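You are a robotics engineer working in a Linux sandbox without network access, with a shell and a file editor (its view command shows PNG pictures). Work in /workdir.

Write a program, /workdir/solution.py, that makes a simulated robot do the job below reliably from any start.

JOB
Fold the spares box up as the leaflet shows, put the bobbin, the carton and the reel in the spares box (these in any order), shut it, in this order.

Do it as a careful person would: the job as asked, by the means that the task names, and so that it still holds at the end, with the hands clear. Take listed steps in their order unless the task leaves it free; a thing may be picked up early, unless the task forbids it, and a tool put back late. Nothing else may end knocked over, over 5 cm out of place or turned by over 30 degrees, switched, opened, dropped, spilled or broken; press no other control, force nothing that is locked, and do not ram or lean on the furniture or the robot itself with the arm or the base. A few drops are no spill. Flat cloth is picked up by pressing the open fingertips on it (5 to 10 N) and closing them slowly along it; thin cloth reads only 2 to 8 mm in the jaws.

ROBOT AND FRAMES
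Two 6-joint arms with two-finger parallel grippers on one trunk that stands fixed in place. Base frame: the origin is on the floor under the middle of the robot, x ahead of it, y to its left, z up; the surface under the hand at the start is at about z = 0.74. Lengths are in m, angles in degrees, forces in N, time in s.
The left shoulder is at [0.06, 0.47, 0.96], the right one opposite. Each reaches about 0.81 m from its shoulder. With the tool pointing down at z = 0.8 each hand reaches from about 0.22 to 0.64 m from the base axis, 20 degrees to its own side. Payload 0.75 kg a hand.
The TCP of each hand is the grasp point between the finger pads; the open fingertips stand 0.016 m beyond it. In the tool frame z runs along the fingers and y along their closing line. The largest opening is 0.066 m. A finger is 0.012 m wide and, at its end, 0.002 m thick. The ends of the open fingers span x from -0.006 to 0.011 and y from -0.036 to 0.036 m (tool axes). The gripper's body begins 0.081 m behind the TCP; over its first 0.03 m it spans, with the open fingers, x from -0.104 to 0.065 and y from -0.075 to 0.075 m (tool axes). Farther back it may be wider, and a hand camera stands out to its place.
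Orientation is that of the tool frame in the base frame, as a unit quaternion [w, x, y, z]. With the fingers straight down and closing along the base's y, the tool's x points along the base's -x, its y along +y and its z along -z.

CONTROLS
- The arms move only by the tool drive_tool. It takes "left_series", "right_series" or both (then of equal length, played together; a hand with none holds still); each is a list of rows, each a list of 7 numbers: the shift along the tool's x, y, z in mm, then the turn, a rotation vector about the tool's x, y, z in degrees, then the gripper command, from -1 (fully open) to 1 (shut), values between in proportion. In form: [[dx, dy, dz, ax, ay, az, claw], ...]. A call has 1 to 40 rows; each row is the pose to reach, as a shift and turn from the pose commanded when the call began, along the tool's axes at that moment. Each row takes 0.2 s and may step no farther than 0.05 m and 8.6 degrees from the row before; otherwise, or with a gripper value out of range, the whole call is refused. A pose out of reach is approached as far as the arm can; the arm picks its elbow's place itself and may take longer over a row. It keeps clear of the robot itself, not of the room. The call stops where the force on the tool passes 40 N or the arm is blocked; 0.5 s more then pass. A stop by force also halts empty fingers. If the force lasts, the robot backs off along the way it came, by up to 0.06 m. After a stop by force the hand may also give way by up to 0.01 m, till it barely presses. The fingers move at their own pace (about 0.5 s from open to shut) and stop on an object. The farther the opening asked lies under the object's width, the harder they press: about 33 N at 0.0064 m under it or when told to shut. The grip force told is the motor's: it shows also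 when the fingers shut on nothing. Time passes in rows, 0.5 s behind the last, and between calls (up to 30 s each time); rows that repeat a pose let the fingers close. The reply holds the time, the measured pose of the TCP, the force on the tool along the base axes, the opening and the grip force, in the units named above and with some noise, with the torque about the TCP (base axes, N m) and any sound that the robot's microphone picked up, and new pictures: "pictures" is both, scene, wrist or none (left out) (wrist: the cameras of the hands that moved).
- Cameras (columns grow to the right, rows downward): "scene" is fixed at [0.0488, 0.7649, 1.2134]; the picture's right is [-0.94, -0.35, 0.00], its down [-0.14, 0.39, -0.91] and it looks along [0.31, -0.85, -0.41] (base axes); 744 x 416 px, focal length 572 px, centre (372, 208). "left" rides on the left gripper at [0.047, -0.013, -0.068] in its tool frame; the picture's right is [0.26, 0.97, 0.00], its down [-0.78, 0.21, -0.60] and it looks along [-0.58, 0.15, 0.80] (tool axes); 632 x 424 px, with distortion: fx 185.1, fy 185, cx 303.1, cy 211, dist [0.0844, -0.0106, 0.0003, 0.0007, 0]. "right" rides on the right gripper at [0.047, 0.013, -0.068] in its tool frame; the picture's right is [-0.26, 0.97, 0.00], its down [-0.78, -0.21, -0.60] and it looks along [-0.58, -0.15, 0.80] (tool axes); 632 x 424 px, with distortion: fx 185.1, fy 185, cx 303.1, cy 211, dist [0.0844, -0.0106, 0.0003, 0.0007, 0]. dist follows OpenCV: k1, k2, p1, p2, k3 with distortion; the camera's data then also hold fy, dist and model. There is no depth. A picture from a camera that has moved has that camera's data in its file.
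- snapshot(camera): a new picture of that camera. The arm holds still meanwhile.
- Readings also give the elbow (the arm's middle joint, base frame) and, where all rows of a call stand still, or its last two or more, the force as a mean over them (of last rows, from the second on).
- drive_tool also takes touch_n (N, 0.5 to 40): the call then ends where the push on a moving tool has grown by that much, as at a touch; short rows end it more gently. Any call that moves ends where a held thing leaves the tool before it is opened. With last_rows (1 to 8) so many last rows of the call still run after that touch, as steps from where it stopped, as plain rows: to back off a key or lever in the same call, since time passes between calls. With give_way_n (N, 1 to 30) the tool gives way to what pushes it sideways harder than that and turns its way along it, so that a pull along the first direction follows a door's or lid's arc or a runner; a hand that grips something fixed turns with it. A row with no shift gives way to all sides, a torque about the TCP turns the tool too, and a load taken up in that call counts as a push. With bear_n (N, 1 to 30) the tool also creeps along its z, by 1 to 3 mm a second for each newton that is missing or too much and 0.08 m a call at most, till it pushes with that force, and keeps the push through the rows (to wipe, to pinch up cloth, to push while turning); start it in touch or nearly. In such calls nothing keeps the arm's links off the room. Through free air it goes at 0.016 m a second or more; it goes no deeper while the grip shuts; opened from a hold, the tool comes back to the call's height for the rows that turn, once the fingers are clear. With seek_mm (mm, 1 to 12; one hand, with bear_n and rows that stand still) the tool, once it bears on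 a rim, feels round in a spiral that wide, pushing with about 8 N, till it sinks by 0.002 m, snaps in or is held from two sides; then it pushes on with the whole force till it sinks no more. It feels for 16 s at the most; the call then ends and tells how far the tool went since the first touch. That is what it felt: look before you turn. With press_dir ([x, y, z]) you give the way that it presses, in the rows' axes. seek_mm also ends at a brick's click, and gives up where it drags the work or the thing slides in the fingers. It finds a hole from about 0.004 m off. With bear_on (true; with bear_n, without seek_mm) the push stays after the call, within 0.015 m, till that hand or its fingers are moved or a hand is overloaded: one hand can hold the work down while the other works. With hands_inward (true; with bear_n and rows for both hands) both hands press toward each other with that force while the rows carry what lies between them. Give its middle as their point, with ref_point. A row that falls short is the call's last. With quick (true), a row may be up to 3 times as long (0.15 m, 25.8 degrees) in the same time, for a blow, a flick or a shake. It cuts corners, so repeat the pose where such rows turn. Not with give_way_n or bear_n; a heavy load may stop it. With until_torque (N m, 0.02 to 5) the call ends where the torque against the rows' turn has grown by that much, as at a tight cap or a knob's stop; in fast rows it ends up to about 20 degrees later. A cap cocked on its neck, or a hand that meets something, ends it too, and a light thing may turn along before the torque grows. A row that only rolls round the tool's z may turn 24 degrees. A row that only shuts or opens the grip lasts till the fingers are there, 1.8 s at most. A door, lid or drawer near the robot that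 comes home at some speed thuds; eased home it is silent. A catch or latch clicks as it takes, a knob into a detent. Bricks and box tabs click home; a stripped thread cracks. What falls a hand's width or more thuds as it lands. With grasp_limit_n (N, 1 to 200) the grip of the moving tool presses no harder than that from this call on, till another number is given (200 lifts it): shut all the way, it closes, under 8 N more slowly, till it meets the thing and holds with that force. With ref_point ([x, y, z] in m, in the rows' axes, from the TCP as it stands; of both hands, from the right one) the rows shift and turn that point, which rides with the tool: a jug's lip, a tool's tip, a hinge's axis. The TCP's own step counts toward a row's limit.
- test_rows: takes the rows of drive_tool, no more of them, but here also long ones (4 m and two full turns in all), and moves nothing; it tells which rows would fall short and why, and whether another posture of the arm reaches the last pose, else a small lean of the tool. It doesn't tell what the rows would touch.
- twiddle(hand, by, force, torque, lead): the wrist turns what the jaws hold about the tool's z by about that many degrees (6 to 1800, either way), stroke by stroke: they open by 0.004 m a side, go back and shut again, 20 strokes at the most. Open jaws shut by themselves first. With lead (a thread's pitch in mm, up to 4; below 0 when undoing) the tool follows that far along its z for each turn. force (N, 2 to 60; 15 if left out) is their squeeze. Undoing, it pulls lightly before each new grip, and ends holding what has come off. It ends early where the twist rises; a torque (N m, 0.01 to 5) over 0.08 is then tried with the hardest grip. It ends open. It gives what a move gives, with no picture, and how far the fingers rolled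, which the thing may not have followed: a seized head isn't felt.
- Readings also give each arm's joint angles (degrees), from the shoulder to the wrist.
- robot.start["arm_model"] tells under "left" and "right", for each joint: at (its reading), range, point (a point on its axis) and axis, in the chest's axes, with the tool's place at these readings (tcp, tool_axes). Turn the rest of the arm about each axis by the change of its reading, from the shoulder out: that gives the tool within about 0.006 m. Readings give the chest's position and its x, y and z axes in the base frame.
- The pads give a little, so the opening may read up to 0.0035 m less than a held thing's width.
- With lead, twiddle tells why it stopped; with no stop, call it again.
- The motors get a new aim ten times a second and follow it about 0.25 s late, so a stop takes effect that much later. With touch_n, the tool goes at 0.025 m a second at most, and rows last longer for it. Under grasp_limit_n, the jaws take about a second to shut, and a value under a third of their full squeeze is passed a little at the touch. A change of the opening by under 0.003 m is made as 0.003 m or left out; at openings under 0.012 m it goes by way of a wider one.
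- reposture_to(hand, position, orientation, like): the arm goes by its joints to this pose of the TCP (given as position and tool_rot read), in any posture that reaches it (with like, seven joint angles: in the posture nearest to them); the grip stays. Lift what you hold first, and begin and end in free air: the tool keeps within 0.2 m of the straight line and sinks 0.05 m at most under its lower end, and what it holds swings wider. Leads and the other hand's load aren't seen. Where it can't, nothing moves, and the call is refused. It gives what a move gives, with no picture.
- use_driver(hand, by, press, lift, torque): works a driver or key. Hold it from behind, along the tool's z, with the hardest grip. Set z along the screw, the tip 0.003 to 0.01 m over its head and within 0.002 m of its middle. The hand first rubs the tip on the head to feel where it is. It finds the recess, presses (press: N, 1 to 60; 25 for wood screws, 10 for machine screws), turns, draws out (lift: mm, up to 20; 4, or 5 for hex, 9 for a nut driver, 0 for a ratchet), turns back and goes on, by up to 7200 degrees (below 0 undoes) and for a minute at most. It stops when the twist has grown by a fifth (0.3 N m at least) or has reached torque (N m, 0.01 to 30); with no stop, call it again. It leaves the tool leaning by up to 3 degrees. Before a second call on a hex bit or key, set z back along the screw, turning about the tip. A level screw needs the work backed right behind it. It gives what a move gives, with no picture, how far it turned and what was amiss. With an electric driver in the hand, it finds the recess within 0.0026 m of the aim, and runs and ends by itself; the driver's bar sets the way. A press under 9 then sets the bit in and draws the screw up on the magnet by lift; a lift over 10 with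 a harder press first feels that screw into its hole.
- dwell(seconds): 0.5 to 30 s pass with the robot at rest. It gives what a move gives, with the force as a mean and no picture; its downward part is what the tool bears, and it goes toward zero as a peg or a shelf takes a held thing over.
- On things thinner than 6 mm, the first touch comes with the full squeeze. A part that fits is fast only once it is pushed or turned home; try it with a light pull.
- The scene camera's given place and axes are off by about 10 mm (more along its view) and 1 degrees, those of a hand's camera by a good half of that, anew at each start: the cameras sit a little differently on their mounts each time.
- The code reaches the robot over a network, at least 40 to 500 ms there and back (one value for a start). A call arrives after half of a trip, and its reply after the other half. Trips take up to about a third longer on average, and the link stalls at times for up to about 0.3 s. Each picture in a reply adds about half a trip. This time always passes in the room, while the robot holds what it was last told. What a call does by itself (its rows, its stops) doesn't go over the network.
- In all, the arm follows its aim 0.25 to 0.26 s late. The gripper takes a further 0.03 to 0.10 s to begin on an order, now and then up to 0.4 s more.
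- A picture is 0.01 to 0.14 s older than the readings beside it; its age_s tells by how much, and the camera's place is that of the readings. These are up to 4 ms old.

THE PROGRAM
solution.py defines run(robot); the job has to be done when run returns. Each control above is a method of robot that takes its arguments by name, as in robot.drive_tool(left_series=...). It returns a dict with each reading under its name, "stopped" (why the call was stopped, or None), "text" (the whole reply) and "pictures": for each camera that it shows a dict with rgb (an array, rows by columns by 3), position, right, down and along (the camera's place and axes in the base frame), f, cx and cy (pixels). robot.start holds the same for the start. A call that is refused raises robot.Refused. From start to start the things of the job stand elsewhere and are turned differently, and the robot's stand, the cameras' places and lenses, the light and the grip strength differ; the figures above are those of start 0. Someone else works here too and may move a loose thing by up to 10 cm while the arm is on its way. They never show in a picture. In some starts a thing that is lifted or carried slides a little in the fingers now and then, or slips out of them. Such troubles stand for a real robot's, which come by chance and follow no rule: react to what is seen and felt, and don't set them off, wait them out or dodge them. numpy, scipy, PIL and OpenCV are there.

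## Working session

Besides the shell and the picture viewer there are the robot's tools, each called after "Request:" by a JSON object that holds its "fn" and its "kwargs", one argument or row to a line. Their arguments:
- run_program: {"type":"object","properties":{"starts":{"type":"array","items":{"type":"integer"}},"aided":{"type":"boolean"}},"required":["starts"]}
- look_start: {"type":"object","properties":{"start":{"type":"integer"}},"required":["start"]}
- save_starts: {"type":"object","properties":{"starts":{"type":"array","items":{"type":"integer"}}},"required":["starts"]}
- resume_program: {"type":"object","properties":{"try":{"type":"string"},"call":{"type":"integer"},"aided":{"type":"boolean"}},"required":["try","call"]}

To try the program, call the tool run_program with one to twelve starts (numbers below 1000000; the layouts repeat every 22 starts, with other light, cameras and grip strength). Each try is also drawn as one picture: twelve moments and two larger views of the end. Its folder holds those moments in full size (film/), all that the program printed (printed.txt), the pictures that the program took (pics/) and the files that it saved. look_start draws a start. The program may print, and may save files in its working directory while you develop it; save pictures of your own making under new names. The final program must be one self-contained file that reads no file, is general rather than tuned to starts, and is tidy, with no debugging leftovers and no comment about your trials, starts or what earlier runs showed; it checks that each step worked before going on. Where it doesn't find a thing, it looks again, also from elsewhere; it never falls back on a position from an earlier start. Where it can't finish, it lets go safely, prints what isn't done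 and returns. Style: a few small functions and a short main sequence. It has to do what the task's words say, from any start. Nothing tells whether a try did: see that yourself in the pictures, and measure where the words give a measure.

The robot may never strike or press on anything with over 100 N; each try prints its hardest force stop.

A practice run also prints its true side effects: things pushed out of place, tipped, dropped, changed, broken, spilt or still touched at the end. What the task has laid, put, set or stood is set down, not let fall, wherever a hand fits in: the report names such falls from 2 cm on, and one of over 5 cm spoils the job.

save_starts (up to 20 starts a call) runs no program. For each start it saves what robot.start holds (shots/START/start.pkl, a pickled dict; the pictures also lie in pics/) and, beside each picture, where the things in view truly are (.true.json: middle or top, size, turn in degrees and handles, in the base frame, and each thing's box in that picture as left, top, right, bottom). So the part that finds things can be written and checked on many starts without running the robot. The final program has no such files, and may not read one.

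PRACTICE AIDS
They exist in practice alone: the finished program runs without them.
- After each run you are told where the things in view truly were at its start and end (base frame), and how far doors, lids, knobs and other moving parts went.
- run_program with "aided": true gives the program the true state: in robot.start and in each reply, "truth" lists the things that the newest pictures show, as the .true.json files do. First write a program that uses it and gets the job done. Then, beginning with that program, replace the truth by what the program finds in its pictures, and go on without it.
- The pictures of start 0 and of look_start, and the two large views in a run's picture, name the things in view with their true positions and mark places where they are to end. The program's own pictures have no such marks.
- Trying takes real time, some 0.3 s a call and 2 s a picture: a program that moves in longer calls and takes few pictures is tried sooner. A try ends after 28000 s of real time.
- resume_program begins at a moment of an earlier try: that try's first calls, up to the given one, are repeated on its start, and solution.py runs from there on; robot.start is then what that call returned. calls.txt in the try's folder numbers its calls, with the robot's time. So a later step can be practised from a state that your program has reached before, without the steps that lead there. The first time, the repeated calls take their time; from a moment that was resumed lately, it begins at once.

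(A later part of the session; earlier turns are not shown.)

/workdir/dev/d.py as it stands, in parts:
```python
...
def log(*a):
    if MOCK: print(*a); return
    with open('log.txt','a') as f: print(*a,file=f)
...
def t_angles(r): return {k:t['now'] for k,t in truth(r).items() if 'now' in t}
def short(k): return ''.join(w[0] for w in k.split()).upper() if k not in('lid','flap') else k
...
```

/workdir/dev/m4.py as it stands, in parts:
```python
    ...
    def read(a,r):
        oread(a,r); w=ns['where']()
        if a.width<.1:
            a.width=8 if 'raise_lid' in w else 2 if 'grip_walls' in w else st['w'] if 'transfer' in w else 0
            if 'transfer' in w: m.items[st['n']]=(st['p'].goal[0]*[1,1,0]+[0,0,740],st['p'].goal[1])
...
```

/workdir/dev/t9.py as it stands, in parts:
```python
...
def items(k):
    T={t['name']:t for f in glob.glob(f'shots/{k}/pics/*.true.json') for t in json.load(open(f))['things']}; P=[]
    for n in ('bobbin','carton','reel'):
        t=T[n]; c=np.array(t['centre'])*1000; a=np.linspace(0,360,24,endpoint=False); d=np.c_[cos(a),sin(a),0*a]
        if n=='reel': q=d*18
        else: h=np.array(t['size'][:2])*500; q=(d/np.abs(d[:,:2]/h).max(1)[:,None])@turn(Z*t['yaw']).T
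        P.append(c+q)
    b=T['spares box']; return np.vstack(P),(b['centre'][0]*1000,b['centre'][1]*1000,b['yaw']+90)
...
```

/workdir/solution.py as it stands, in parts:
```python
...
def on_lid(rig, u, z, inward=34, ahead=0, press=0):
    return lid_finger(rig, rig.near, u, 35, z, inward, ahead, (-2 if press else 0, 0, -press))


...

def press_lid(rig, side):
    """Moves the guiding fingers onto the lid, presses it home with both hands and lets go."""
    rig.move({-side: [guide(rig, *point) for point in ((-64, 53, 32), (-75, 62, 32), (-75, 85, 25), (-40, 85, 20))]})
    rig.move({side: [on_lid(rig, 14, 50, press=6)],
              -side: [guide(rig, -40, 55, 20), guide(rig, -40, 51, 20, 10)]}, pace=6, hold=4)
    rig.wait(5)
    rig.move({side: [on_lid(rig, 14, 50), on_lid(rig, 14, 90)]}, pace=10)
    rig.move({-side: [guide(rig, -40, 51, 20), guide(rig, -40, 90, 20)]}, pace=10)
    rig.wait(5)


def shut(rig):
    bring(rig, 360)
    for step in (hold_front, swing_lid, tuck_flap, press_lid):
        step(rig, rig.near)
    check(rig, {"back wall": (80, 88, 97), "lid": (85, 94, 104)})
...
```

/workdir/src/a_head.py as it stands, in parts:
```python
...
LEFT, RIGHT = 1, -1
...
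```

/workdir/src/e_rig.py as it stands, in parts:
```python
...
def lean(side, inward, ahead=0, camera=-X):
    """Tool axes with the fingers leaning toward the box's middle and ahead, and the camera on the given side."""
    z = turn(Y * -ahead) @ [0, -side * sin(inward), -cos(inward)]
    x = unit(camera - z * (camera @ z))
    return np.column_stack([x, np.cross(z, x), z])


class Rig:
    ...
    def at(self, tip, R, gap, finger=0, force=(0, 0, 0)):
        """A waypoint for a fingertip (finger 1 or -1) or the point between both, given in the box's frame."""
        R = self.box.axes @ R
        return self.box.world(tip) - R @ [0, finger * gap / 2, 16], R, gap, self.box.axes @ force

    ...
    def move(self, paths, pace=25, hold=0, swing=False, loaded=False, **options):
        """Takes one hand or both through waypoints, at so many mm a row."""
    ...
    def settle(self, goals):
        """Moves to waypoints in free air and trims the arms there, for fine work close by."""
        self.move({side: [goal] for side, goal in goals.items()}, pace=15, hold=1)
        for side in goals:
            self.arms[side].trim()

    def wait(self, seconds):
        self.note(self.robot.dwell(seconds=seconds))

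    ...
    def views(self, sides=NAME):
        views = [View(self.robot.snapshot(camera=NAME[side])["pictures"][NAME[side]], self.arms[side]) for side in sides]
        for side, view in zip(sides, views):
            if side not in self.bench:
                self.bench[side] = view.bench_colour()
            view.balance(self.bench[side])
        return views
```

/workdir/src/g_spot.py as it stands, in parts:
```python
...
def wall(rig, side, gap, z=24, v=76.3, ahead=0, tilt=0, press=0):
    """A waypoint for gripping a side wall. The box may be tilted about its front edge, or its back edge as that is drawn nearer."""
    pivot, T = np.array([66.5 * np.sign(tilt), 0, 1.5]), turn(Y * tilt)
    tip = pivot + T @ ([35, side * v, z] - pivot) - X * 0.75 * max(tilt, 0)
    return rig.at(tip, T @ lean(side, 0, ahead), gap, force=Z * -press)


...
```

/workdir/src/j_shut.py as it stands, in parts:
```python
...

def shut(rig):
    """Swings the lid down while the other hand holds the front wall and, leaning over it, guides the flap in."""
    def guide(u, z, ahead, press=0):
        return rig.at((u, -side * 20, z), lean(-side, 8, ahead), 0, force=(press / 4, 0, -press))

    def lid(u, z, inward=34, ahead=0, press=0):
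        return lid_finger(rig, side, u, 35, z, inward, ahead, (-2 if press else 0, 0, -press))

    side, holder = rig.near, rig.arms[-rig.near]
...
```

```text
truly, at the start (base frame, m): spares box middle [0.355, -0.084, 0.741], turned -96.0 degrees; bobbin middle [0.439, 0.123, 0.749], turned 13.0 degrees; spares box inside top [0.357, -0.084, 0.743], turned -96.0 degrees; carton middle [0.515, 0.135, 0.748], turned -115.0 degrees; reel middle [0.342, -0.312, 0.749], turned -130.0 degrees; spares box left front ear middle [0.274, 0.024, 0.741], turned to -0.0 degrees (shut 90.0, open 0.0); spares box left side middle [0.365, 0.015, 0.741], turned to -0.0 degrees (shut 90.0, open 0.0); spares box right side middle [0.345, -0.183, 0.741], turned to -0.0 degrees (shut 90.0, open 0.0); spares box right back ear middle [0.433, -0.192, 0.741], turned to 0.0 degrees (shut 90.0, open 0.0); spares box left back ear middle [0.453, 0.005, 0.741], turned to 0.0 degrees (shut 90.0, open 0.0); spares box right front ear middle [0.253, -0.173, 0.741], turned to -0.0 degrees (shut 90.0, open 0.0); spares box back wall middle [0.444, -0.093, 0.741], turned to -0.0 degrees (shut 90.0, open 0.0); spares box right lid wing middle [0.521, -0.191, 0.741], turned to 0.0 degrees (shut 90.0, open 0.0); spares box front wall middle [0.266, -0.075, 0.741], turned to -0.0 degrees (shut 90.0, open 0.0); spares box wall top middle [0.24, -0.072, 0.741], turned to -0.0 degrees (shut 90.0, open 0.0); spares box inner wall middle [0.215, -0.069, 0.741], turned to 0.0 degrees (shut 90.0, open 0.0)
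truly, at the end (base frame, m): spares box inside top [0.37, -0.035, 0.743], turned -93.0 degrees; spares box left side middle [0.373, 0.042, 0.764], turned to 89.8 degrees (shut 90.0, open 0.0); spares box left lid wing middle [0.378, 0.034, 0.766], turned to 98.5 degrees (shut 90.0, open 0.0); spares box right side middle [0.364, -0.111, 0.764], turned to 89.8 degrees (shut 90.0, open 0.0); spares box right lid wing middle [0.37, -0.104, 0.767], turned to 99.4 degrees (shut 90.0, open 0.0); spares box lid middle [0.376, -0.035, 0.783], turned to 95.6 degrees (shut 90.0, open 0.0); spares box wall top middle [0.305, -0.031, 0.787], turned to 88.1 degrees (shut 90.0, open 0.0); spares box back wall middle [0.436, -0.039, 0.764], turned to 87.4 degrees (shut 90.0, open 0.0); spares box lid flap middle [0.314, -0.031, 0.762], turned to 84.0 degrees (shut 90.0, open 0.0); spares box inner wall middle [0.309, -0.031, 0.765], turned to 91.0 degrees (shut 90.0, open 0.0); spares box front wall middle [0.302, -0.031, 0.764], turned to 89.3 degrees (shut 90.0, open 0.0); box leaflet middle [0.729, -0.08, 0.873], turned -90.0 degrees
truly, parts that move: spares box left front ear turns from 90 (shut) to 0 (open) degrees: -0 at the start, -7.9 to 151.9 on the way, 89.6 at the end; spares box left side turns from 90 (shut) to 0 (open) degrees: -0 at the start, -0 to 138.2 on the way, 89.8 at the end; spares box right side turns from 90 (shut) to 0 (open) degrees: -0 at the start, -0 to 136.1 on the way, 89.8 at the end; spares box right back ear turns from 90 (shut) to 0 (open) degrees: 0 at the start, -3.3 to 152.6 on the way, 89.4 at the end; spares box left back ear turns from 90 (shut) to 0 (open) degrees: 0 at the start, -7.9 to 152.2 on the way, 89.4 at the end; spares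 box right front ear turns from 90 (shut) to 0 (open) degrees: -0 at the start, -3.3 to 153.3 on the way, 89.6 at the end; spares box back wall turns from 90 (shut) to 0 (open) degrees: -0 at the start, -2.2 to 90.6 on the way, 87.4 at the end; spares box right lid wing turns from 90 (shut) to 0 (open) degrees: 0 at the start, 0 to 172 on the way, 99.4 at the end
The box is folded, filled and shut.

start 1004: the program ran to its end; ended at 643 s after 358 calls; force stops 0; side effects: none; picture: runs/066_start1004/film.png
truly, at the start (base frame, m): spares box middle [0.351, -0.092, 0.741], turned -73.0 degrees; bobbin middle [0.591, 0.086, 0.749], turned -2.0 degrees; spares box inside top [0.353, -0.091, 0.743], turned -73.0 degrees; carton middle [0.426, 0.119, 0.748], turned -148.0 degrees; reel middle [0.279, -0.3, 0.749], turned -116.0 degrees; spares box left back ear middle [0.408, 0.028, 0.741], turned to 0.0 degrees (shut 90.0, open 0.0); spares box left side middle [0.323, 0.003, 0.741], turned to -0.0 degrees (shut 90.0, open 0.0); spares box left lid wing middle [0.494, 0.044, 0.741], turned to 0.0 degrees (shut 90.0, open 0.0); spares box left front ear middle [0.235, -0.023, 0.741], turned to -0.0 degrees (shut 90.0, open 0.0); spares box back wall middle [0.437, -0.066, 0.741], turned to -0.0 degrees (shut 90.0, open 0.0); spares box right front ear middle [0.292, -0.213, 0.741], turned to -0.0 degrees (shut 90.0, open 0.0); spares box front wall middle [0.266, -0.118, 0.741], turned to -0.0 degrees (shut 90.0, open 0.0); spares box right side middle [0.38, -0.187, 0.741], turned to -0.0 degrees (shut 90.0, open 0.0); spares box wall top middle [0.241, -0.125, 0.741], turned to -0.0 degrees (shut 90.0, open 0.0); spares box inner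 wall middle [0.216, -0.132, 0.741], turned to 0.0 degrees (shut 90.0, open 0.0); spares box lid middle [0.517, -0.042, 0.741], turned to -0.0 degrees (shut 90.0, open 0.0)
truly, at the end (base frame, m): spares box inside top [0.368, -0.038, 0.743], turned -91.0 degrees; spares box left side middle [0.369, 0.039, 0.764], turned to 89.8 degrees (shut 90.0, open 0.0); spares box left lid wing middle [0.374, 0.032, 0.767], turned to 99.3 degrees (shut 90.0, open 0.0); spares box right side middle [0.365, -0.114, 0.764], turned to 89.8 degrees (shut 90.0, open 0.0); spares box right lid wing middle [0.37, -0.107, 0.767], turned to 99.3 degrees (shut 90.0, open 0.0); spares box lid middle [0.374, -0.038, 0.783], turned to 95.5 degrees (shut 90.0, open 0.0); spares box wall top middle [0.303, -0.036, 0.787], turned to 86.1 degrees (shut 90.0, open 0.0); spares box back wall middle [0.434, -0.039, 0.764], turned to 87.4 degrees (shut 90.0, open 0.0); spares box lid flap middle [0.311, -0.036, 0.762], turned to 84.1 degrees (shut 90.0, open 0.0); spares box inner wall middle [0.307, -0.036, 0.765], turned to 93.0 degrees (shut 90.0, open 0.0); spares box front wall middle [0.3, -0.036, 0.764], turned to 89.4 degrees (shut 90.0, open 0.0); box leaflet middle [0.783, -0.066, 0.873], turned -91.0 degrees
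truly, parts that move: spares box left back ear turns from 90 (shut) to 0 (open) degrees: 0 at the start, -2.7 to 154.7 on the way, 89.4 at the end; spares box left side turns from 90 (shut) to 0 (open) degrees: -0 at the start, -0 to 135.8 on the way, 89.8 at the end; spares box left lid wing turns from 90 (shut) to 0 (open) degrees: 0 at the start, 0 to 172 on the way, 99.3 at the end; spares box left front ear turns from 90 (shut) to 0 (open) degrees: -0 at the start, -2.7 to 153.4 on the way, 89.6 at the end; spares box back wall turns from 90 (shut) to 0 (open) degrees: -0 at the start, -1.6 to 90.7 on the way, 87.4 at the end; spares box right front ear turns from 90 (shut) to 0 (open) degrees: -0 at the start, -3.1 to 153.6 on the way, 89.6 at the end; spares box front wall turns from 90 (shut) to 0 (open) degrees: -0 at the start, -0 to 90.6 on the way, 89.4 at the end; spares box right side turns from 90 (shut) to 0 (open) degrees: -0 at the start, -0 to 136 on the way, 89.8 at the end
The box is folded, filled and shut.

start 1005: the program ran to its end; ended at 713 s after 365 calls; force stops 0; side effects: none; picture: runs/066_start1005/film.png
truly, at the start (base frame, m): spares box middle [0.371, -0.088, 0.741], turned -65.0 degrees; bobbin middle [0.42, 0.095, 0.749], turned -133.0 degrees; spares box inside top [0.373, -0.087, 0.743], turned -65.0 degrees; carton middle [0.591, 0.139, 0.748], turned -159.0 degrees; reel middle [0.294, -0.31, 0.749], turned 77.0 degrees; spares box left back ear middle [0.409, 0.039, 0.741], turned to 0.0 degrees (shut 90.0, open 0.0); spares box left side middle [0.329, 0.002, 0.741], turned to -0.0 degrees (shut 90.0, open 0.0); spares box left lid wing middle [0.493, 0.068, 0.741], turned to 0.0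 degrees (shut 90.0, open 0.0); spares box right side middle [0.414, -0.178, 0.741], turned to -0.0 degrees (shut 90.0, open 0.0); spares box left front ear middle [0.246, -0.038, 0.741], turned to -0.0 degrees (shut 90.0, open 0.0); spares box right front ear middle [0.331, -0.217, 0.741], turned to -0.0 degrees (shut 90.0, open 0.0); spares box back wall middle [0.452, -0.05, 0.741], turned to -0.0 degrees (shut 90.0, open 0.0); spares box right back ear middle [0.494, -0.139, 0.741], turned to 0.0 degrees (shut 90.0, open 0.0); spares box lid middle [0.528, -0.014, 0.741], turned to -0.0 degrees (shut 90.0, open 0.0); spares box front wall middle [0.291, -0.126, 0.741], turned to -0.0 degrees (shut 90.0, open 0.0); spares box wall top middle [0.267, -0.137, 0.741], turned to -0.0 degrees (shut 90.0, open 0.0)
truly, at the end (base frame, m): spares box inside top [0.366, -0.035, 0.743], turned -92.0 degrees; spares box left side middle [0.367, 0.041, 0.764], turned to 89.8 degrees (shut 90.0, open 0.0); spares box left lid wing middle [0.372, 0.034, 0.766], turned to 98.2 degrees (shut 90.0, open 0.0); spares box right side middle [0.362, -0.111, 0.764], turned to 90.3 degrees (shut 90.0, open 0.0); spares box right lid wing middle [0.367, -0.104, 0.767], turned to 99.5 degrees (shut 90.0, open 0.0); spares box lid middle [0.371, -0.035, 0.783], turned to 95.6 degrees (shut 90.0, open 0.0); spares box wall top middle [0.301, -0.033, 0.787], turned to 84.8 degrees (shut 90.0, open 0.0); spares box back wall middle [0.432, -0.037, 0.764], turned to 87.4 degrees (shut 90.0, open 0.0); spares box inner wall middle [0.305, -0.033, 0.765], turned to 94.2 degrees (shut 90.0, open 0.0); spares box lid flap middle [0.309, -0.033, 0.762], turned to 84.0 degrees (shut 90.0, open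 0.0); spares box front wall middle [0.298, -0.033, 0.764], turned to 89.4 degrees (shut 90.0, open 0.0); box leaflet middle [0.777, -0.101, 0.873], turned -89.0 degrees
truly, parts that move: spares box left back ear turns from 90 (shut) to 0 (open) degrees: 0 at the start, -5.9 to 152.7 on the way, 89.4 at the end; spares box left side turns from 90 (shut) to 0 (open) degrees: -0 at the start, -0 to 136.9 on the way, 89.8 at the end; spares box left lid wing turns from 90 (shut) to 0 (open) degrees: 0 at the start, 0 to 172 on the way, 98.2 at the end; spares box right side turns from 90 (shut) to 0 (open) degrees: -0 at the start, -0.1 to 136.9 on the way, 90.3 at the end; spares box left front ear turns from 90 (shut) to 0 (open) degrees: -0 at the start, -5.9 to 156.7 on the way, 89.6 at the end; spares box right front ear turns from 90 (shut) to 0 (open) degrees: -0 at the start, -5.2 to 149.8 on the way, 89.6 at the end; spares box back wall turns from 90 (shut) to 0 (open) degrees: -0 at the start, -3 to 90.7 on the way, 87.4 at the end; spares box right back ear turns from 90 (shut) to 0 (open) degrees: 0 at the start, -5.1 to 153.2 on the way, 89.4 at the end
The box is folded, filled and shut.

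start 1006: the program ran to its end; ended at 706 s after 370 calls; force stops 0; side effects: none; picture: runs/066_start1006/film.png
truly, at the start (base frame, m): spares box middle [0.339, -0.063, 0.741], turned -86.0 degrees; bobbin middle [0.278, 0.088, 0.749], turned 62.0 degrees; spares box inside top [0.34, -0.063, 0.743], turned -86.0 degrees; carton middle [0.462, 0.125, 0.748], turned 110.0 degrees; reel middle [0.524, -0.244, 0.749], turned 94.0 degrees; spares box left side middle [0.332, 0.036, 0.741], turned to -0.0 degrees (shut 90.0, open 0.0); spares box left back ear middle [0.421, 0.042, 0.741], turned to 0.0 degrees (shut 90.0, open 0.0); spares box right side middle [0.345, -0.162, 0.741], turned to -0.0 degrees (shut 90.0, open 0.0); spares box left front ear middle [0.241, 0.03, 0.741], turned to -0.0 degrees (shut 90.0, open 0.0); spares box right front ear middle [0.253, -0.168, 0.741], turned to -0.0 degrees (shut 90.0, open 0.0); spares box front wall middle [0.249, -0.069, 0.741], turned to -0.0 degrees (shut 90.0, open 0.0); spares box right back ear middle [0.433, -0.156, 0.741], turned to 0.0 degrees (shut 90.0, open 0.0); spares box wall top middle [0.224, -0.07, 0.741], turned to -0.0 degrees (shut 90.0, open 0.0); spares box back wall middle [0.428, -0.057, 0.741], turned to -0.0 degrees (shut 90.0, open 0.0); spares box left lid wing middle [0.508, 0.037, 0.741], turned to 0.0 degrees (shut 90.0, open 0.0); spares box inner wall middle [0.198, -0.072, 0.741], turned to 0.0 degrees (shut 90.0, open 0.0)
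truly, at the end (base frame, m): spares box inside top [0.361, -0.034, 0.743], turned -94.0 degrees; spares box left side middle [0.364, 0.042, 0.764], turned to 89.8 degrees (shut 90.0, open 0.0); spares box left lid wing middle [0.369, 0.035, 0.767], turned to 98.1 degrees (shut 90.0, open 0.0); spares box right side middle [0.355, -0.11, 0.764], turned to 90.1 degrees (shut 90.0, open 0.0); spares box right lid wing middle [0.36, -0.103, 0.767], turned to 99.5 degrees (shut 90.0, open 0.0); spares box lid middle [0.367, -0.035, 0.783], turned to 95.4 degrees (shut 90.0, open 0.0); spares box wall top middle [0.296, -0.03, 0.787], turned to 85.4 degrees (shut 90.0, open 0.0); spares box back wall middle [0.427, -0.038, 0.764], turned to 87.4 degrees (shut 90.0, open 0.0); spares box lid flap middle [0.305, -0.031, 0.762], turned to 84.2 degrees (shut 90.0, open 0.0); spares box inner wall middle [0.3, -0.03, 0.765], turned to 93.7 degrees (shut 90.0, open 0.0); spares box front wall middle [0.293, -0.03, 0.764], turned to 89.4 degrees (shut 90.0, open 0.0); box leaflet middle [0.723, -0.049, 0.873], turned -92.0 degrees
truly, parts that move: spares box left side turns from 90 (shut) to 0 (open) degrees: -0 at the start, -0 to 136.8 on the way, 89.8 at the end; spares box left back ear turns from 90 (shut) to 0 (open) degrees: 0 at the start, -4.9 to 154.8 on the way, 89.5 at the end; spares box right side turns from 90 (shut) to 0 (open) degrees: -0 at the start, -0 to 135.5 on the way, 90.1 at the end; spares box left front ear turns from 90 (shut) to 0 (open) degrees: -0 at the start, -4.9 to 154.5 on the way, 89.6 at the end; spares box right front ear turns from 90 (shut) to 0 (open) degrees: -0 at the start, -2.2 to 153.6 on the way, 89.6 at the end; spares box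 front wall turns from 90 (shut) to 0 (open) degrees: -0 at the start, -0 to 90.6 on the way, 89.4 at the end; spares box right back ear turns from 90 (shut) to 0 (open) degrees: 0 at the start, -2.2 to 154.1 on the way, 89.4 at the end; spares box wall top turns from 90 (shut) to 0 (open) degrees: -0 at the start, -0 to 98.1 on the way, 85.4 at the end
The box is folded, filled and shut.

start 1007: the program ran to its end; ended at 687 s after 346 calls; force stops 0; side effects: none; picture: runs/066_start1007/film.png
truly, at the start (base frame, m): spares box middle [0.317, -0.06, 0.741], turned -95.0 degrees; bobbin middle [0.404, 0.136, 0.749], turned 82.0 degrees; spares box inside top [0.319, -0.06, 0.743], turned -95.0 degrees; carton middle [0.544, 0.082, 0.748], turned 99.0 degrees; reel middle [0.48, -0.226, 0.749], turned 0.0 degrees; spares box left side middle [0.326, 0.039, 0.741], turned to -0.0 degrees (shut 90.0, open 0.0); spares box left front ear middle [0.235, 0.048, 0.741], turned to -0.0 degrees (shut 90.0, open 0.0); spares box right side middle [0.308, -0.158, 0.741], turned to -0.0 degrees (shut 90.0, open 0.0); spares box left back ear middle [0.415, 0.031, 0.741], turned to 0.0 degrees (shut 90.0, open 0.0); spares box right back ear middle [0.396, -0.166, 0.741], turned to 0.0 degrees (shut 90.0, open 0.0); spares box right front ear middle [0.216, -0.15, 0.741], turned to -0.0 degrees (shut 90.0, open 0.0); spares box back wall middle [0.406, -0.068, 0.741], turned to -0.0 degrees (shut 90.0, open 0.0); spares box front wall middle [0.228, -0.051, 0.741], turned to -0.0 degrees (shut 90.0, open 0.0); spares box wall top middle [0.202, -0.049, 0.741], turned to -0.0 degrees (shut 90.0, open 0.0); spares box left lid wing middle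 [0.501, 0.012, 0.741], turned to 0.0 degrees (shut 90.0, open 0.0); spares box right lid wing middle [0.484, -0.165, 0.741], turned to 0.0 degrees (shut 90.0, open 0.0)
truly, at the end (base frame, m): spares box middle [0.363, -0.037, 0.741], turned -92.0 degrees; spares box inside top [0.364, -0.038, 0.743], turned -92.0 degrees; spares box left side middle [0.365, 0.039, 0.764], turned to 89.8 degrees (shut 90.0, open 0.0); spares box left lid wing middle [0.37, 0.032, 0.766], turned to 98.5 degrees (shut 90.0, open 0.0); spares box right side middle [0.36, -0.114, 0.764], turned to 89.8 degrees (shut 90.0, open 0.0); spares box right lid wing middle [0.366, -0.107, 0.767], turned to 99.5 degrees (shut 90.0, open 0.0); spares box lid middle [0.37, -0.038, 0.783], turned to 95.6 degrees (shut 90.0, open 0.0); spares box wall top middle [0.299, -0.036, 0.787], turned to 87.9 degrees (shut 90.0, open 0.0); spares box back wall middle [0.43, -0.04, 0.764], turned to 87.5 degrees (shut 90.0, open 0.0); spares box lid flap middle [0.307, -0.036, 0.762], turned to 84.0 degrees (shut 90.0, open 0.0); spares box inner wall middle [0.303, -0.036, 0.765], turned to 91.2 degrees (shut 90.0, open 0.0); spares box front wall middle [0.296, -0.035, 0.764], turned to 89.3 degrees (shut 90.0, open 0.0); box leaflet middle [0.726, -0.082, 0.873], turned -88.0 degrees
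truly, parts that move: spares box left side turns from 90 (shut) to 0 (open) degrees: -0 at the start, -0 to 137.2 on the way, 89.8 at the end; spares box left front ear turns from 90 (shut) to 0 (open) degrees: -0 at the start, -5.7 to 151.6 on the way, 89.6 at the end; spares box right side turns from 90 (shut) to 0 (open) degrees: -0 at the start, -0 to 136.1 on the way, 89.8 at the end; spares box left back ear turns from 90 (shut) to 0 (open) degrees: 0 at the start, -5.6 to 153.1 on the way, 89.4 at the end; spares box right back ear turns from 90 (shut) to 0 (open) degrees: 0 at the start, -3.4 to 154.5 on the way, 89.4 at the end; spares box right front ear turns from 90 (shut) to 0 (open) degrees: -0 at the start, -3.4 to 153.8 on the way, 89.6 at the end; spares box back wall turns from 90 (shut) to 0 (open) degrees: -0 at the start, -1.1 to 90.7 on the way, 87.5 at the end; spares box front wall turns from 90 (shut) to 0 (open) degrees: -0 at the start, -0 to 90.6 on the way, 89.3 at the end
The box is folded, filled and shut.

start 1008: the program ran to its end; ended at 655 s after 338 calls; force stops 0; side effects: none; picture: runs/066_start1008/film.png
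truly, at the start (base frame, m): spares box middle [0.28, 0.002, 0.741], turned -83.0 degrees; bobbin middle [0.409, 0.195, 0.749], turned 119.0 degrees; spares box inside top [0.282, 0.003, 0.743], turned -83.0 degrees; carton middle [0.332, 0.231, 0.748], turned 24.0 degrees; reel middle [0.361, -0.144, 0.749], turned -103.0 degrees; spares box right side middle [0.292, -0.096, 0.741], turned to -0.0 degrees (shut 90.0, open 0.0); spares box right back ear middle [0.38, -0.085, 0.741], turned to 0.0 degrees (shut 90.0, open 0.0); spares box back wall middle [0.369, 0.013, 0.741], turned to -0.0 degrees (shut 90.0, open 0.0); spares box right front ear middle [0.201, -0.107, 0.741], turned to -0.0 degrees (shut 90.0, open 0.0); spares box right lid wing middle [0.466, -0.065, 0.741], turned to 0.0 degrees (shut 90.0, open 0.0); spares box left back ear middle [0.356, 0.111, 0.741], turned to 0.0 degrees (shut 90.0, open 0.0); spares box left side middle [0.268, 0.101, 0.741], turned to -0.0 degrees (shut 90.0, open 0.0); spares box front wall middle [0.192, -0.008, 0.741], turned to -0.0 degrees (shut 90.0, open 0.0); spares box lid middle [0.452, 0.023, 0.741], turned to -0.0 degrees (shut 90.0, open 0.0); spares box left lid wing middle [0.444, 0.111, 0.741], turned to 0.0 degrees (shut 90.0, open 0.0); spares box left front ear middle [0.177, 0.09, 0.741], turned to -0.0 degrees (shut 90.0, open 0.0)
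truly, at the end (base frame, m): spares box inside top [0.364, 0.026, 0.743], turned -89.0 degrees; spares box right side middle [0.364, -0.05, 0.764], turned to 89.9 degrees (shut 90.0, open 0.0); spares box left side middle [0.361, 0.103, 0.764], turned to 89.8 degrees (shut 90.0, open 0.0); spares box right lid wing middle [0.369, -0.043, 0.767], turned to 99.7 degrees (shut 90.0, open 0.0); spares box left lid wing middle [0.366, 0.095, 0.767], turned to 99.8 degrees (shut 90.0, open 0.0); spares box lid middle [0.369, 0.026, 0.783], turned to 95.5 degrees (shut 90.0, open 0.0); spares box wall top middle [0.299, 0.025, 0.787], turned to 85.6 degrees (shut 90.0, open 0.0); spares box back wall middle [0.43, 0.027, 0.764], turned to 87.4 degrees (shut 90.0, open 0.0); spares box lid flap middle [0.307, 0.025, 0.762], turned to 84.1 degrees (shut 90.0, open 0.0); spares box inner wall middle [0.303, 0.025, 0.765], turned to 93.5 degrees (shut 90.0, open 0.0); spares box front wall middle [0.296, 0.025, 0.764], turned to 89.4 degrees (shut 90.0, open 0.0); box leaflet middle [0.728, 0.008, 0.873], turned -88.0 degrees
truly, parts that move: spares box right side turns from 90 (shut) to 0 (open) degrees: -0 at the start, -0 to 137 on the way, 89.9 at the end; spares box right back ear turns from 90 (shut) to 0 (open) degrees: 0 at the start, -5.3 to 154.9 on the way, 89.4 at the end; spares box back wall turns from 90 (shut) to 0 (open) degrees: -0 at the start, -1.8 to 90.7 on the way, 87.4 at the end; spares box right front ear turns from 90 (shut) to 0 (open) degrees: -0 at the start, -5.3 to 154.1 on the way, 89.6 at the end; spares box right lid wing turns from 90 (shut) to 0 (open) degrees: 0 at the start, 0 to 172 on the way, 99.7 at the end; spares box left back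 ear turns from 90 (shut) to 0 (open) degrees: 0 at the start, -4 to 151.7 on the way, 89.4 at the end; spares box left side turns from 90 (shut) to 0 (open) degrees: -0 at the start, -0 to 136.4 on the way, 89.8 at the end; spares box front wall turns from 90 (shut) to 0 (open) degrees: -0 at the start, -0 to 90.7 on the way, 89.4 at the end
The box is folded, filled and shut.

start 1009: the program ran to its end; ended at 790 s after 376 calls; force stops 0; side effects: none; picture: runs/066_start1009/film.png
truly, at the start (base frame, m): spares box middle [0.382, 0.025, 0.741], turned -69.0 degrees; bobbin middle [0.583, 0.206, 0.749], turned 79.0 degrees; spares box inside top [0.383, 0.025, 0.743], turned -69.0 degrees; carton middle [0.414, 0.219, 0.748], turned 49.0 degrees; reel middle [0.372, -0.188, 0.749], turned -81.0 degrees; spares box left back ear middle [0.43, 0.149, 0.741], turned to 0.0 degrees (shut 90.0, open 0.0); spares box left side middle [0.347, 0.118, 0.741], turned to -0.0 degrees (shut 90.0, open 0.0); spares box left lid wing middle [0.515, 0.17, 0.741], turned to 0.0 degrees (shut 90.0, open 0.0); spares box left front ear middle [0.261, 0.085, 0.741], turned to -0.0 degrees (shut 90.0, open 0.0); spares box right front ear middle [0.331, -0.1, 0.741], turned to -0.0 degrees (shut 90.0, open 0.0); spares box back wall middle [0.465, 0.056, 0.741], turned to -0.0 degrees (shut 90.0, open 0.0); spares box right side middle [0.417, -0.068, 0.741], turned to -0.0 degrees (shut 90.0, open 0.0); spares box lid middle [0.544, 0.086, 0.741], turned to -0.0 degrees (shut 90.0, open 0.0); spares box front wall middle [0.298, -0.007, 0.741], turned to -0.0 degrees (shut 90.0, open 0.0); spares box wall top middle [0.274, -0.016, 0.741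], turned to -0.0 degrees (shut 90.0, open 0.0); spares box inner wall middle [0.25, -0.025, 0.741], turned to -0.0 degrees (shut 90.0, open 0.0)
truly, at the end (base frame, m): spares box inside top [0.369, 0.034, 0.743], turned -86.0 degrees; spares box right side middle [0.372, -0.043, 0.764], turned to 90.1 degrees (shut 90.0, open 0.0); spares box left side middle [0.362, 0.11, 0.764], turned to 89.8 degrees (shut 90.0, open 0.0); spares box right lid wing middle [0.377, -0.035, 0.767], turned to 100.0 degrees (shut 90.0, open 0.0); spares box left lid wing middle [0.368, 0.103, 0.767], turned to 100.1 degrees (shut 90.0, open 0.0); spares box lid middle [0.374, 0.034, 0.783], turned to 95.6 degrees (shut 90.0, open 0.0); spares box wall top middle [0.304, 0.029, 0.787], turned to 88.1 degrees (shut 90.0, open 0.0); spares box back wall middle [0.435, 0.038, 0.764], turned to 87.5 degrees (shut 90.0, open 0.0); spares box lid flap middle [0.312, 0.03, 0.762], turned to 84.0 degrees (shut 90.0, open 0.0); spares box inner wall middle [0.308, 0.03, 0.765], turned to 91.0 degrees (shut 90.0, open 0.0); spares box front wall middle [0.301, 0.029, 0.764], turned to 89.3 degrees (shut 90.0, open 0.0)
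truly, parts that move: spares box left back ear turns from 90 (shut) to 0 (open) degrees: 0 at the start, -2.4 to 152.8 on the way, 89.4 at the end; spares box left side turns from 90 (shut) to 0 (open) degrees: -0 at the start, -0 to 135.6 on the way, 89.8 at the end; spares box left lid wing turns from 90 (shut) to 0 (open) degrees: 0 at the start, 0 to 172 on the way, 100.1 at the end; spares box left front ear turns from 90 (shut) to 0 (open) degrees: -0 at the start, -2.4 to 153.6 on the way, 89.6 at the end; spares box right front ear turns from 90 (shut) to 0 (open) degrees: -0 at the start, -2.5 to 153.2 on the way, 89.6 at the end; spares box back wall turns from 90 (shut) to 0 (open) degrees: -0 at the start, -1.1 to 90.7 on the way, 87.5 at the end; spares box right side turns from 90 (shut) to 0 (open) degrees: -0 at the start, -0 to 135.6 on the way, 90.1 at the end; spares box lid turns from 90 (shut) to 0 (open) degrees: -0 at the start, -0.3 to 95.7 on the way, 95.6 at the end
The box is folded, filled and shut.

start 1010: the program ran to its end; ended at 702 s after 357 calls; force stops 0; side effects: none; picture: runs/066_start1010/film.png
truly, at the start (base frame, m): spares box middle [0.359, 0.026, 0.741], turned -101.0 degrees; bobbin middle [0.453, 0.191, 0.749], turned -82.0 degrees; spares box inside top [0.361, 0.025, 0.743], turned -101.0 degrees; carton middle [0.53, 0.168, 0.748], turned 8.0 degrees; reel middle [0.463, -0.172, 0.749], turned -161.0 degrees; spares box right side middle [0.341, -0.072, 0.741], turned to -0.0 degrees (shut 90.0, open 0.0); spares box right back ear middle [0.428, -0.088, 0.741], turned to 0.0 degrees (shut 90.0, open 0.0); spares box right front ear middle [0.251, -0.055, 0.741], turned to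 -0.0 degrees (shut 90.0, open 0.0); spares box back wall middle [0.447, 0.009, 0.741], turned to -0.0 degrees (shut 90.0, open 0.0); spares box front wall middle [0.272, 0.042, 0.741], turned to -0.0 degrees (shut 90.0, open 0.0); spares box left front ear middle [0.288, 0.14, 0.741], turned to -0.0 degrees (shut 90.0, open 0.0); spares box left side middle [0.378, 0.123, 0.741], turned to -0.0 degrees (shut 90.0, open 0.0); spares box wall top middle [0.246, 0.047, 0.741], turned to -0.0 degrees (shut 90.0, open 0.0); spares box right lid wing middle [0.516, -0.094, 0.741], turned to 0.0 degrees (shut 90.0, open 0.0); spares box inner wall middle [0.221, 0.052, 0.741], turned to 0.0 degrees (shut 90.0, open 0.0); spares box lid middle [0.53, -0.007, 0.741], turned to -0.0 degrees (shut 90.0, open 0.0)
truly, at the end (base frame, m): spares box inside top [0.369, 0.024, 0.743], turned -88.0 degrees; spares box right side middle [0.37, -0.053, 0.764], turned to 89.8 degrees (shut 90.0, open 0.0); spares box right lid wing middle [0.375, -0.045, 0.767], turned to 99.8 degrees (shut 90.0, open 0.0); spares box left side middle [0.365, 0.1, 0.764], turned to 90.3 degrees (shut 90.0, open 0.0); spares box left lid wing middle [0.371, 0.093, 0.767], turned to 99.9 degrees (shut 90.0, open 0.0); spares box lid middle [0.375, 0.024, 0.784], turned to 95.3 degrees (shut 90.0, open 0.0); spares box wall top middle [0.304, 0.022, 0.787], turned to 85.9 degrees (shut 90.0, open 0.0); spares box back wall middle [0.435, 0.026, 0.764], turned to 87.4 degrees (shut 90.0, open 0.0); spares box lid flap middle [0.313, 0.022, 0.763], turned to 84.3 degrees (shut 90.0, open 0.0); spares box inner wall middle [0.308, 0.022, 0.765], turned to 93.2 degrees (shut 90.0, open 0.0); spares box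 front wall middle [0.301, 0.022, 0.764], turned to 89.4 degrees (shut 90.0, open 0.0); box leaflet middle [0.784, 0.04, 0.873], turned -90.0 degrees
truly, parts that move: spares box right side turns from 90 (shut) to 0 (open) degrees: -0 at the start, -0 to 137.1 on the way, 89.8 at the end; spares box right back ear turns from 90 (shut) to 0 (open) degrees: 0 at the start, -5.5 to 154.3 on the way, 89.4 at the end; spares box right front ear turns from 90 (shut) to 0 (open) degrees: -0 at the start, -5.5 to 153.6 on the way, 89.6 at the end; spares box back wall turns from 90 (shut) to 0 (open) degrees: -0 at the start, -2.7 to 90.7 on the way, 87.4 at the end; spares box front wall turns from 90 (shut) to 0 (open) degrees: -0 at the start, -0 to 90.7 on the way, 89.4 at the end; spares box left front ear turns from 90 (shut) to 0 (open) degrees: -0 at the start, -5.4 to 153.8 on the way, 89.6 at the end; spares box left side turns from 90 (shut) to 0 (open) degrees: -0 at the start, -0 to 137.1 on the way, 90.3 at the end; spares box wall top turns from 90 (shut) to 0 (open) degrees: -0 at the start, -0 to 98.3 on the way, 85.9 at the end
The box is folded, filled and shut.
```

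```bash
cd /workdir; cp solution.py last/final_066.py 2>/dev/null || cp solution.py /workdir/dev/final_066.py; cat > dev/s4.py <<'E'
import sys,glob,cv2,numpy as np
tiles=[]
for run in sys.argv[1:]:
    f=sorted(x for x in glob.glob(run+'/pics/*.png'))
    a=cv2.imread(f[-6])[0:300,150:470]; b=cv2.imread(f[-5])[0:300,140:460]; c=cv2.imread(f[-2])[0:300,150:470]
    t=cv2.resize(np.hstack([a,b,c]),None,fx=.66,fy=.66,interpolation=cv2.INTER_AREA); cv2.putText(t,run.split('start')[1],(4,190),0,.6,(0,255,255),2); tiles.append(t)
if len(tiles)%2: tiles.append(tiles[0]*0)
cv2.imwrite('/tmp/s.png',np.vstack([np.hstack(tiles[i:i+2]) for i in range(0,len(tiles),2)]))
E
python3 dev/s4.py runs/066_start*
```

```text
(no output)
```

View /tmp/s.png

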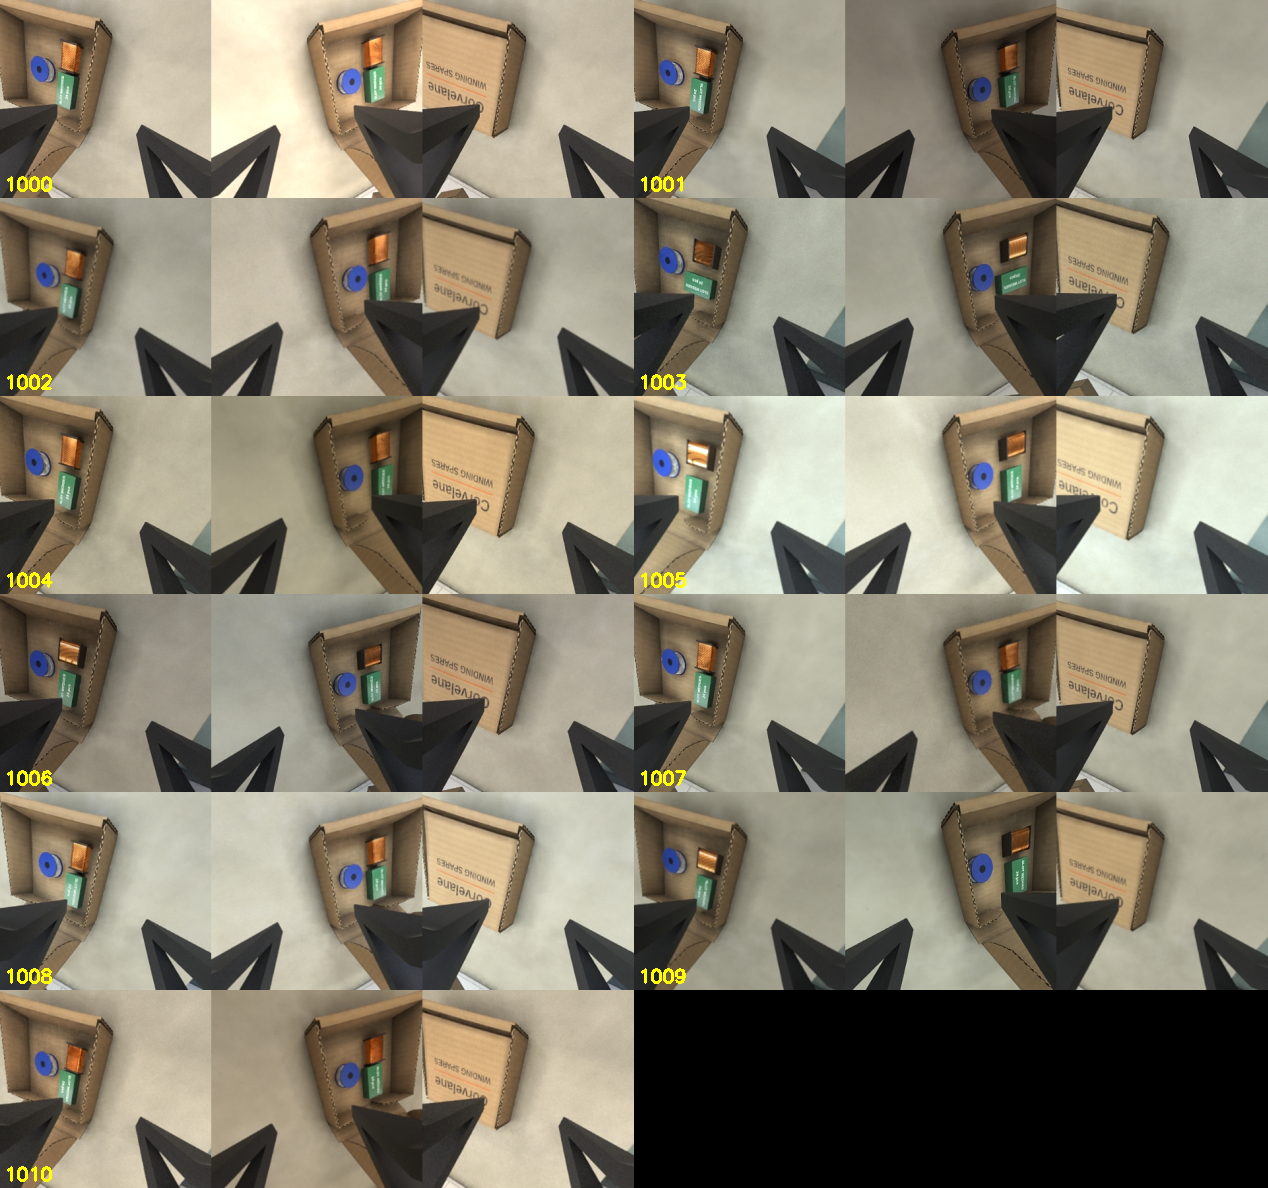

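```bash
cd /workdir; cp -r src src_066; python3 - <<'E'
s=open('src/j_shut.py').read(); a=s.index('def press_lid'); b=s.index('def shut(')
s=s[:a]+'''def press_lid(rig, side):
    """Presses the lid flush with one fingertip, while the other one comes to rest on the front wall."""
    def astride(z, press=0):
        return rig.at((-48, -side * 35, z), lean(-side, 30, 0, -side * Y), 30, force=Z * -press)

    rig.move({-side: [guide(rig, *point) for point in ((-64, 53, 32), (-75, 62, 32), (-75, 85, 25))] + [astride(85)]})
    rig.settle({-side: astride(70)})
    rig.move({-side: [astride(52), astride(48, 12)]}, pace=5, hold=2)
    rig.move({side: [on_lid(rig, 9, 60), on_lid(rig, 14, 90)]}, pace=10)
    rig.wait(5)
    rig.move({-side: [astride(50), astride(90)]}, pace=10)
    rig.wait(5)


'''+s[b:]
open('src/j_shut.py','w').write(s)
E
./b dev/d.py; python3 dev/m4.py "[3,13]" 2>&1 | tail -n 12 | cut -c1-150
cat > dev/e24.py <<'E'
RESUME=['057_start77','057_start75','057_start66','057_start71']
_sb=shut_box
def shut_box(rig):
    _sb(rig)
    for _ in range(3):
        rig.wait(30); rig.views([LEFT]); a=t_angles(rig.robot.r); log('   after', {short(k):v for k,v in a.items() if k in('lid','back wall','flap')})
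E
./b dev/d.py dev/e24.py
```

```text
301 press_lid<shut [-1]  dq=17
The box is folded, filled and shut.
3 345 43 -18 700 car w52 t-12 r0>(400 240) | bob w36 t0 r0>(496 220) | car w30 t24 r1>(27 26) | bob w28 t0 r1>(-27 26) | ree w36 t0S r1>(0 -35)
291 swing_lid<shut [-1]  leaf=11
301 press_lid<shut [1]  dq=17
The box is folded, filled and shut.
13 355 -84 -6 691 car w30 t-12 r0>(328 144) | bob w28 t0 r0>(424 144) | car w30 t-24 r1>(27 26) | bob w28 t0 r1>(-27 26) | ree w36 t0S r1>(0 -35)
```

```bash
cd /workdir; ls; cat b; diff -r src src_066; cat dev/e24.py; ls runs | tail -20
```

```text
b
dev
last
log.txt
mk
pics
runs
sheet.py
shots
solution.py
src
src_066
src_old1
src_old2
src_old3
src_old4
src_old5
start0
v
#!/bin/bash
cd /workdir; python3 - "$@" <<'P'
import sys,glob,ast
fs=sorted(glob.glob('src/*.py'))+sys.argv[1:]
s='\n\n\n'.join(open(f).read().strip('\n') for f in fs)+'\n'; ast.parse(s); open('solution.py','w').write(s)
P
diff -r src/j_shut.py src_066/j_shut.py
46,53c46,49
<     """Presses the lid flush with one fingertip, while the other one comes to rest on the front wall."""
<     def astride(z, press=0):
<         return rig.at((-48, -side * 35, z), lean(-side, 30, 0, -side * Y), 30, force=Z * -press)
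< 
<     rig.move({-side: [guide(rig, *point) for point in ((-64, 53, 32), (-75, 62, 32), (-75, 85, 25))] + [astride(85)]})
<     rig.settle({-side: astride(70)})
<     rig.move({-side: [astride(52), astride(48, 12)]}, pace=5, hold=2)
<     rig.move({side: [on_lid(rig, 9, 60), on_lid(rig, 14, 90)]}, pace=10)
---
>     """Moves the guiding fingers onto the lid, presses it home with both hands and lets go."""
>     rig.move({-side: [guide(rig, *point) for point in ((-64, 53, 32), (-75, 62, 32), (-75, 85, 25), (-40, 85, 20))]})
>     rig.move({side: [on_lid(rig, 14, 50, press=6)],
>               -side: [guide(rig, -40, 55, 20), guide(rig, -40, 51, 20, 10)]}, pace=6, hold=4)
55c51,52
<     rig.move({-side: [astride(50), astride(90)]}, pace=10)
---
>     rig.move({side: [on_lid(rig, 14, 50), on_lid(rig, 14, 90)]}, pace=10)
>     rig.move({-side: [guide(rig, -40, 51, 20), guide(rig, -40, 90, 20)]}, pace=10)
RESUME=['057_start77','057_start75','057_start66','057_start71']
_sb=shut_box
def shut_box(rig):
    _sb(rig)
    for _ in range(3):
        rig.wait(30); rig.views([LEFT]); a=t_angles(rig.robot.r); log('   after', {short(k):v for k,v in a.items() if k in('lid','back wall','flap')})
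063_start85
063_start86
063_start87
063_start90
063_start92
063_start95
063_start98
064_start82
065_start82
066_start1000
066_start1001
066_start1002
066_start1003
066_start1004
066_start1005
066_start1006
066_start1007
066_start1008
066_start1009
066_start1010
```

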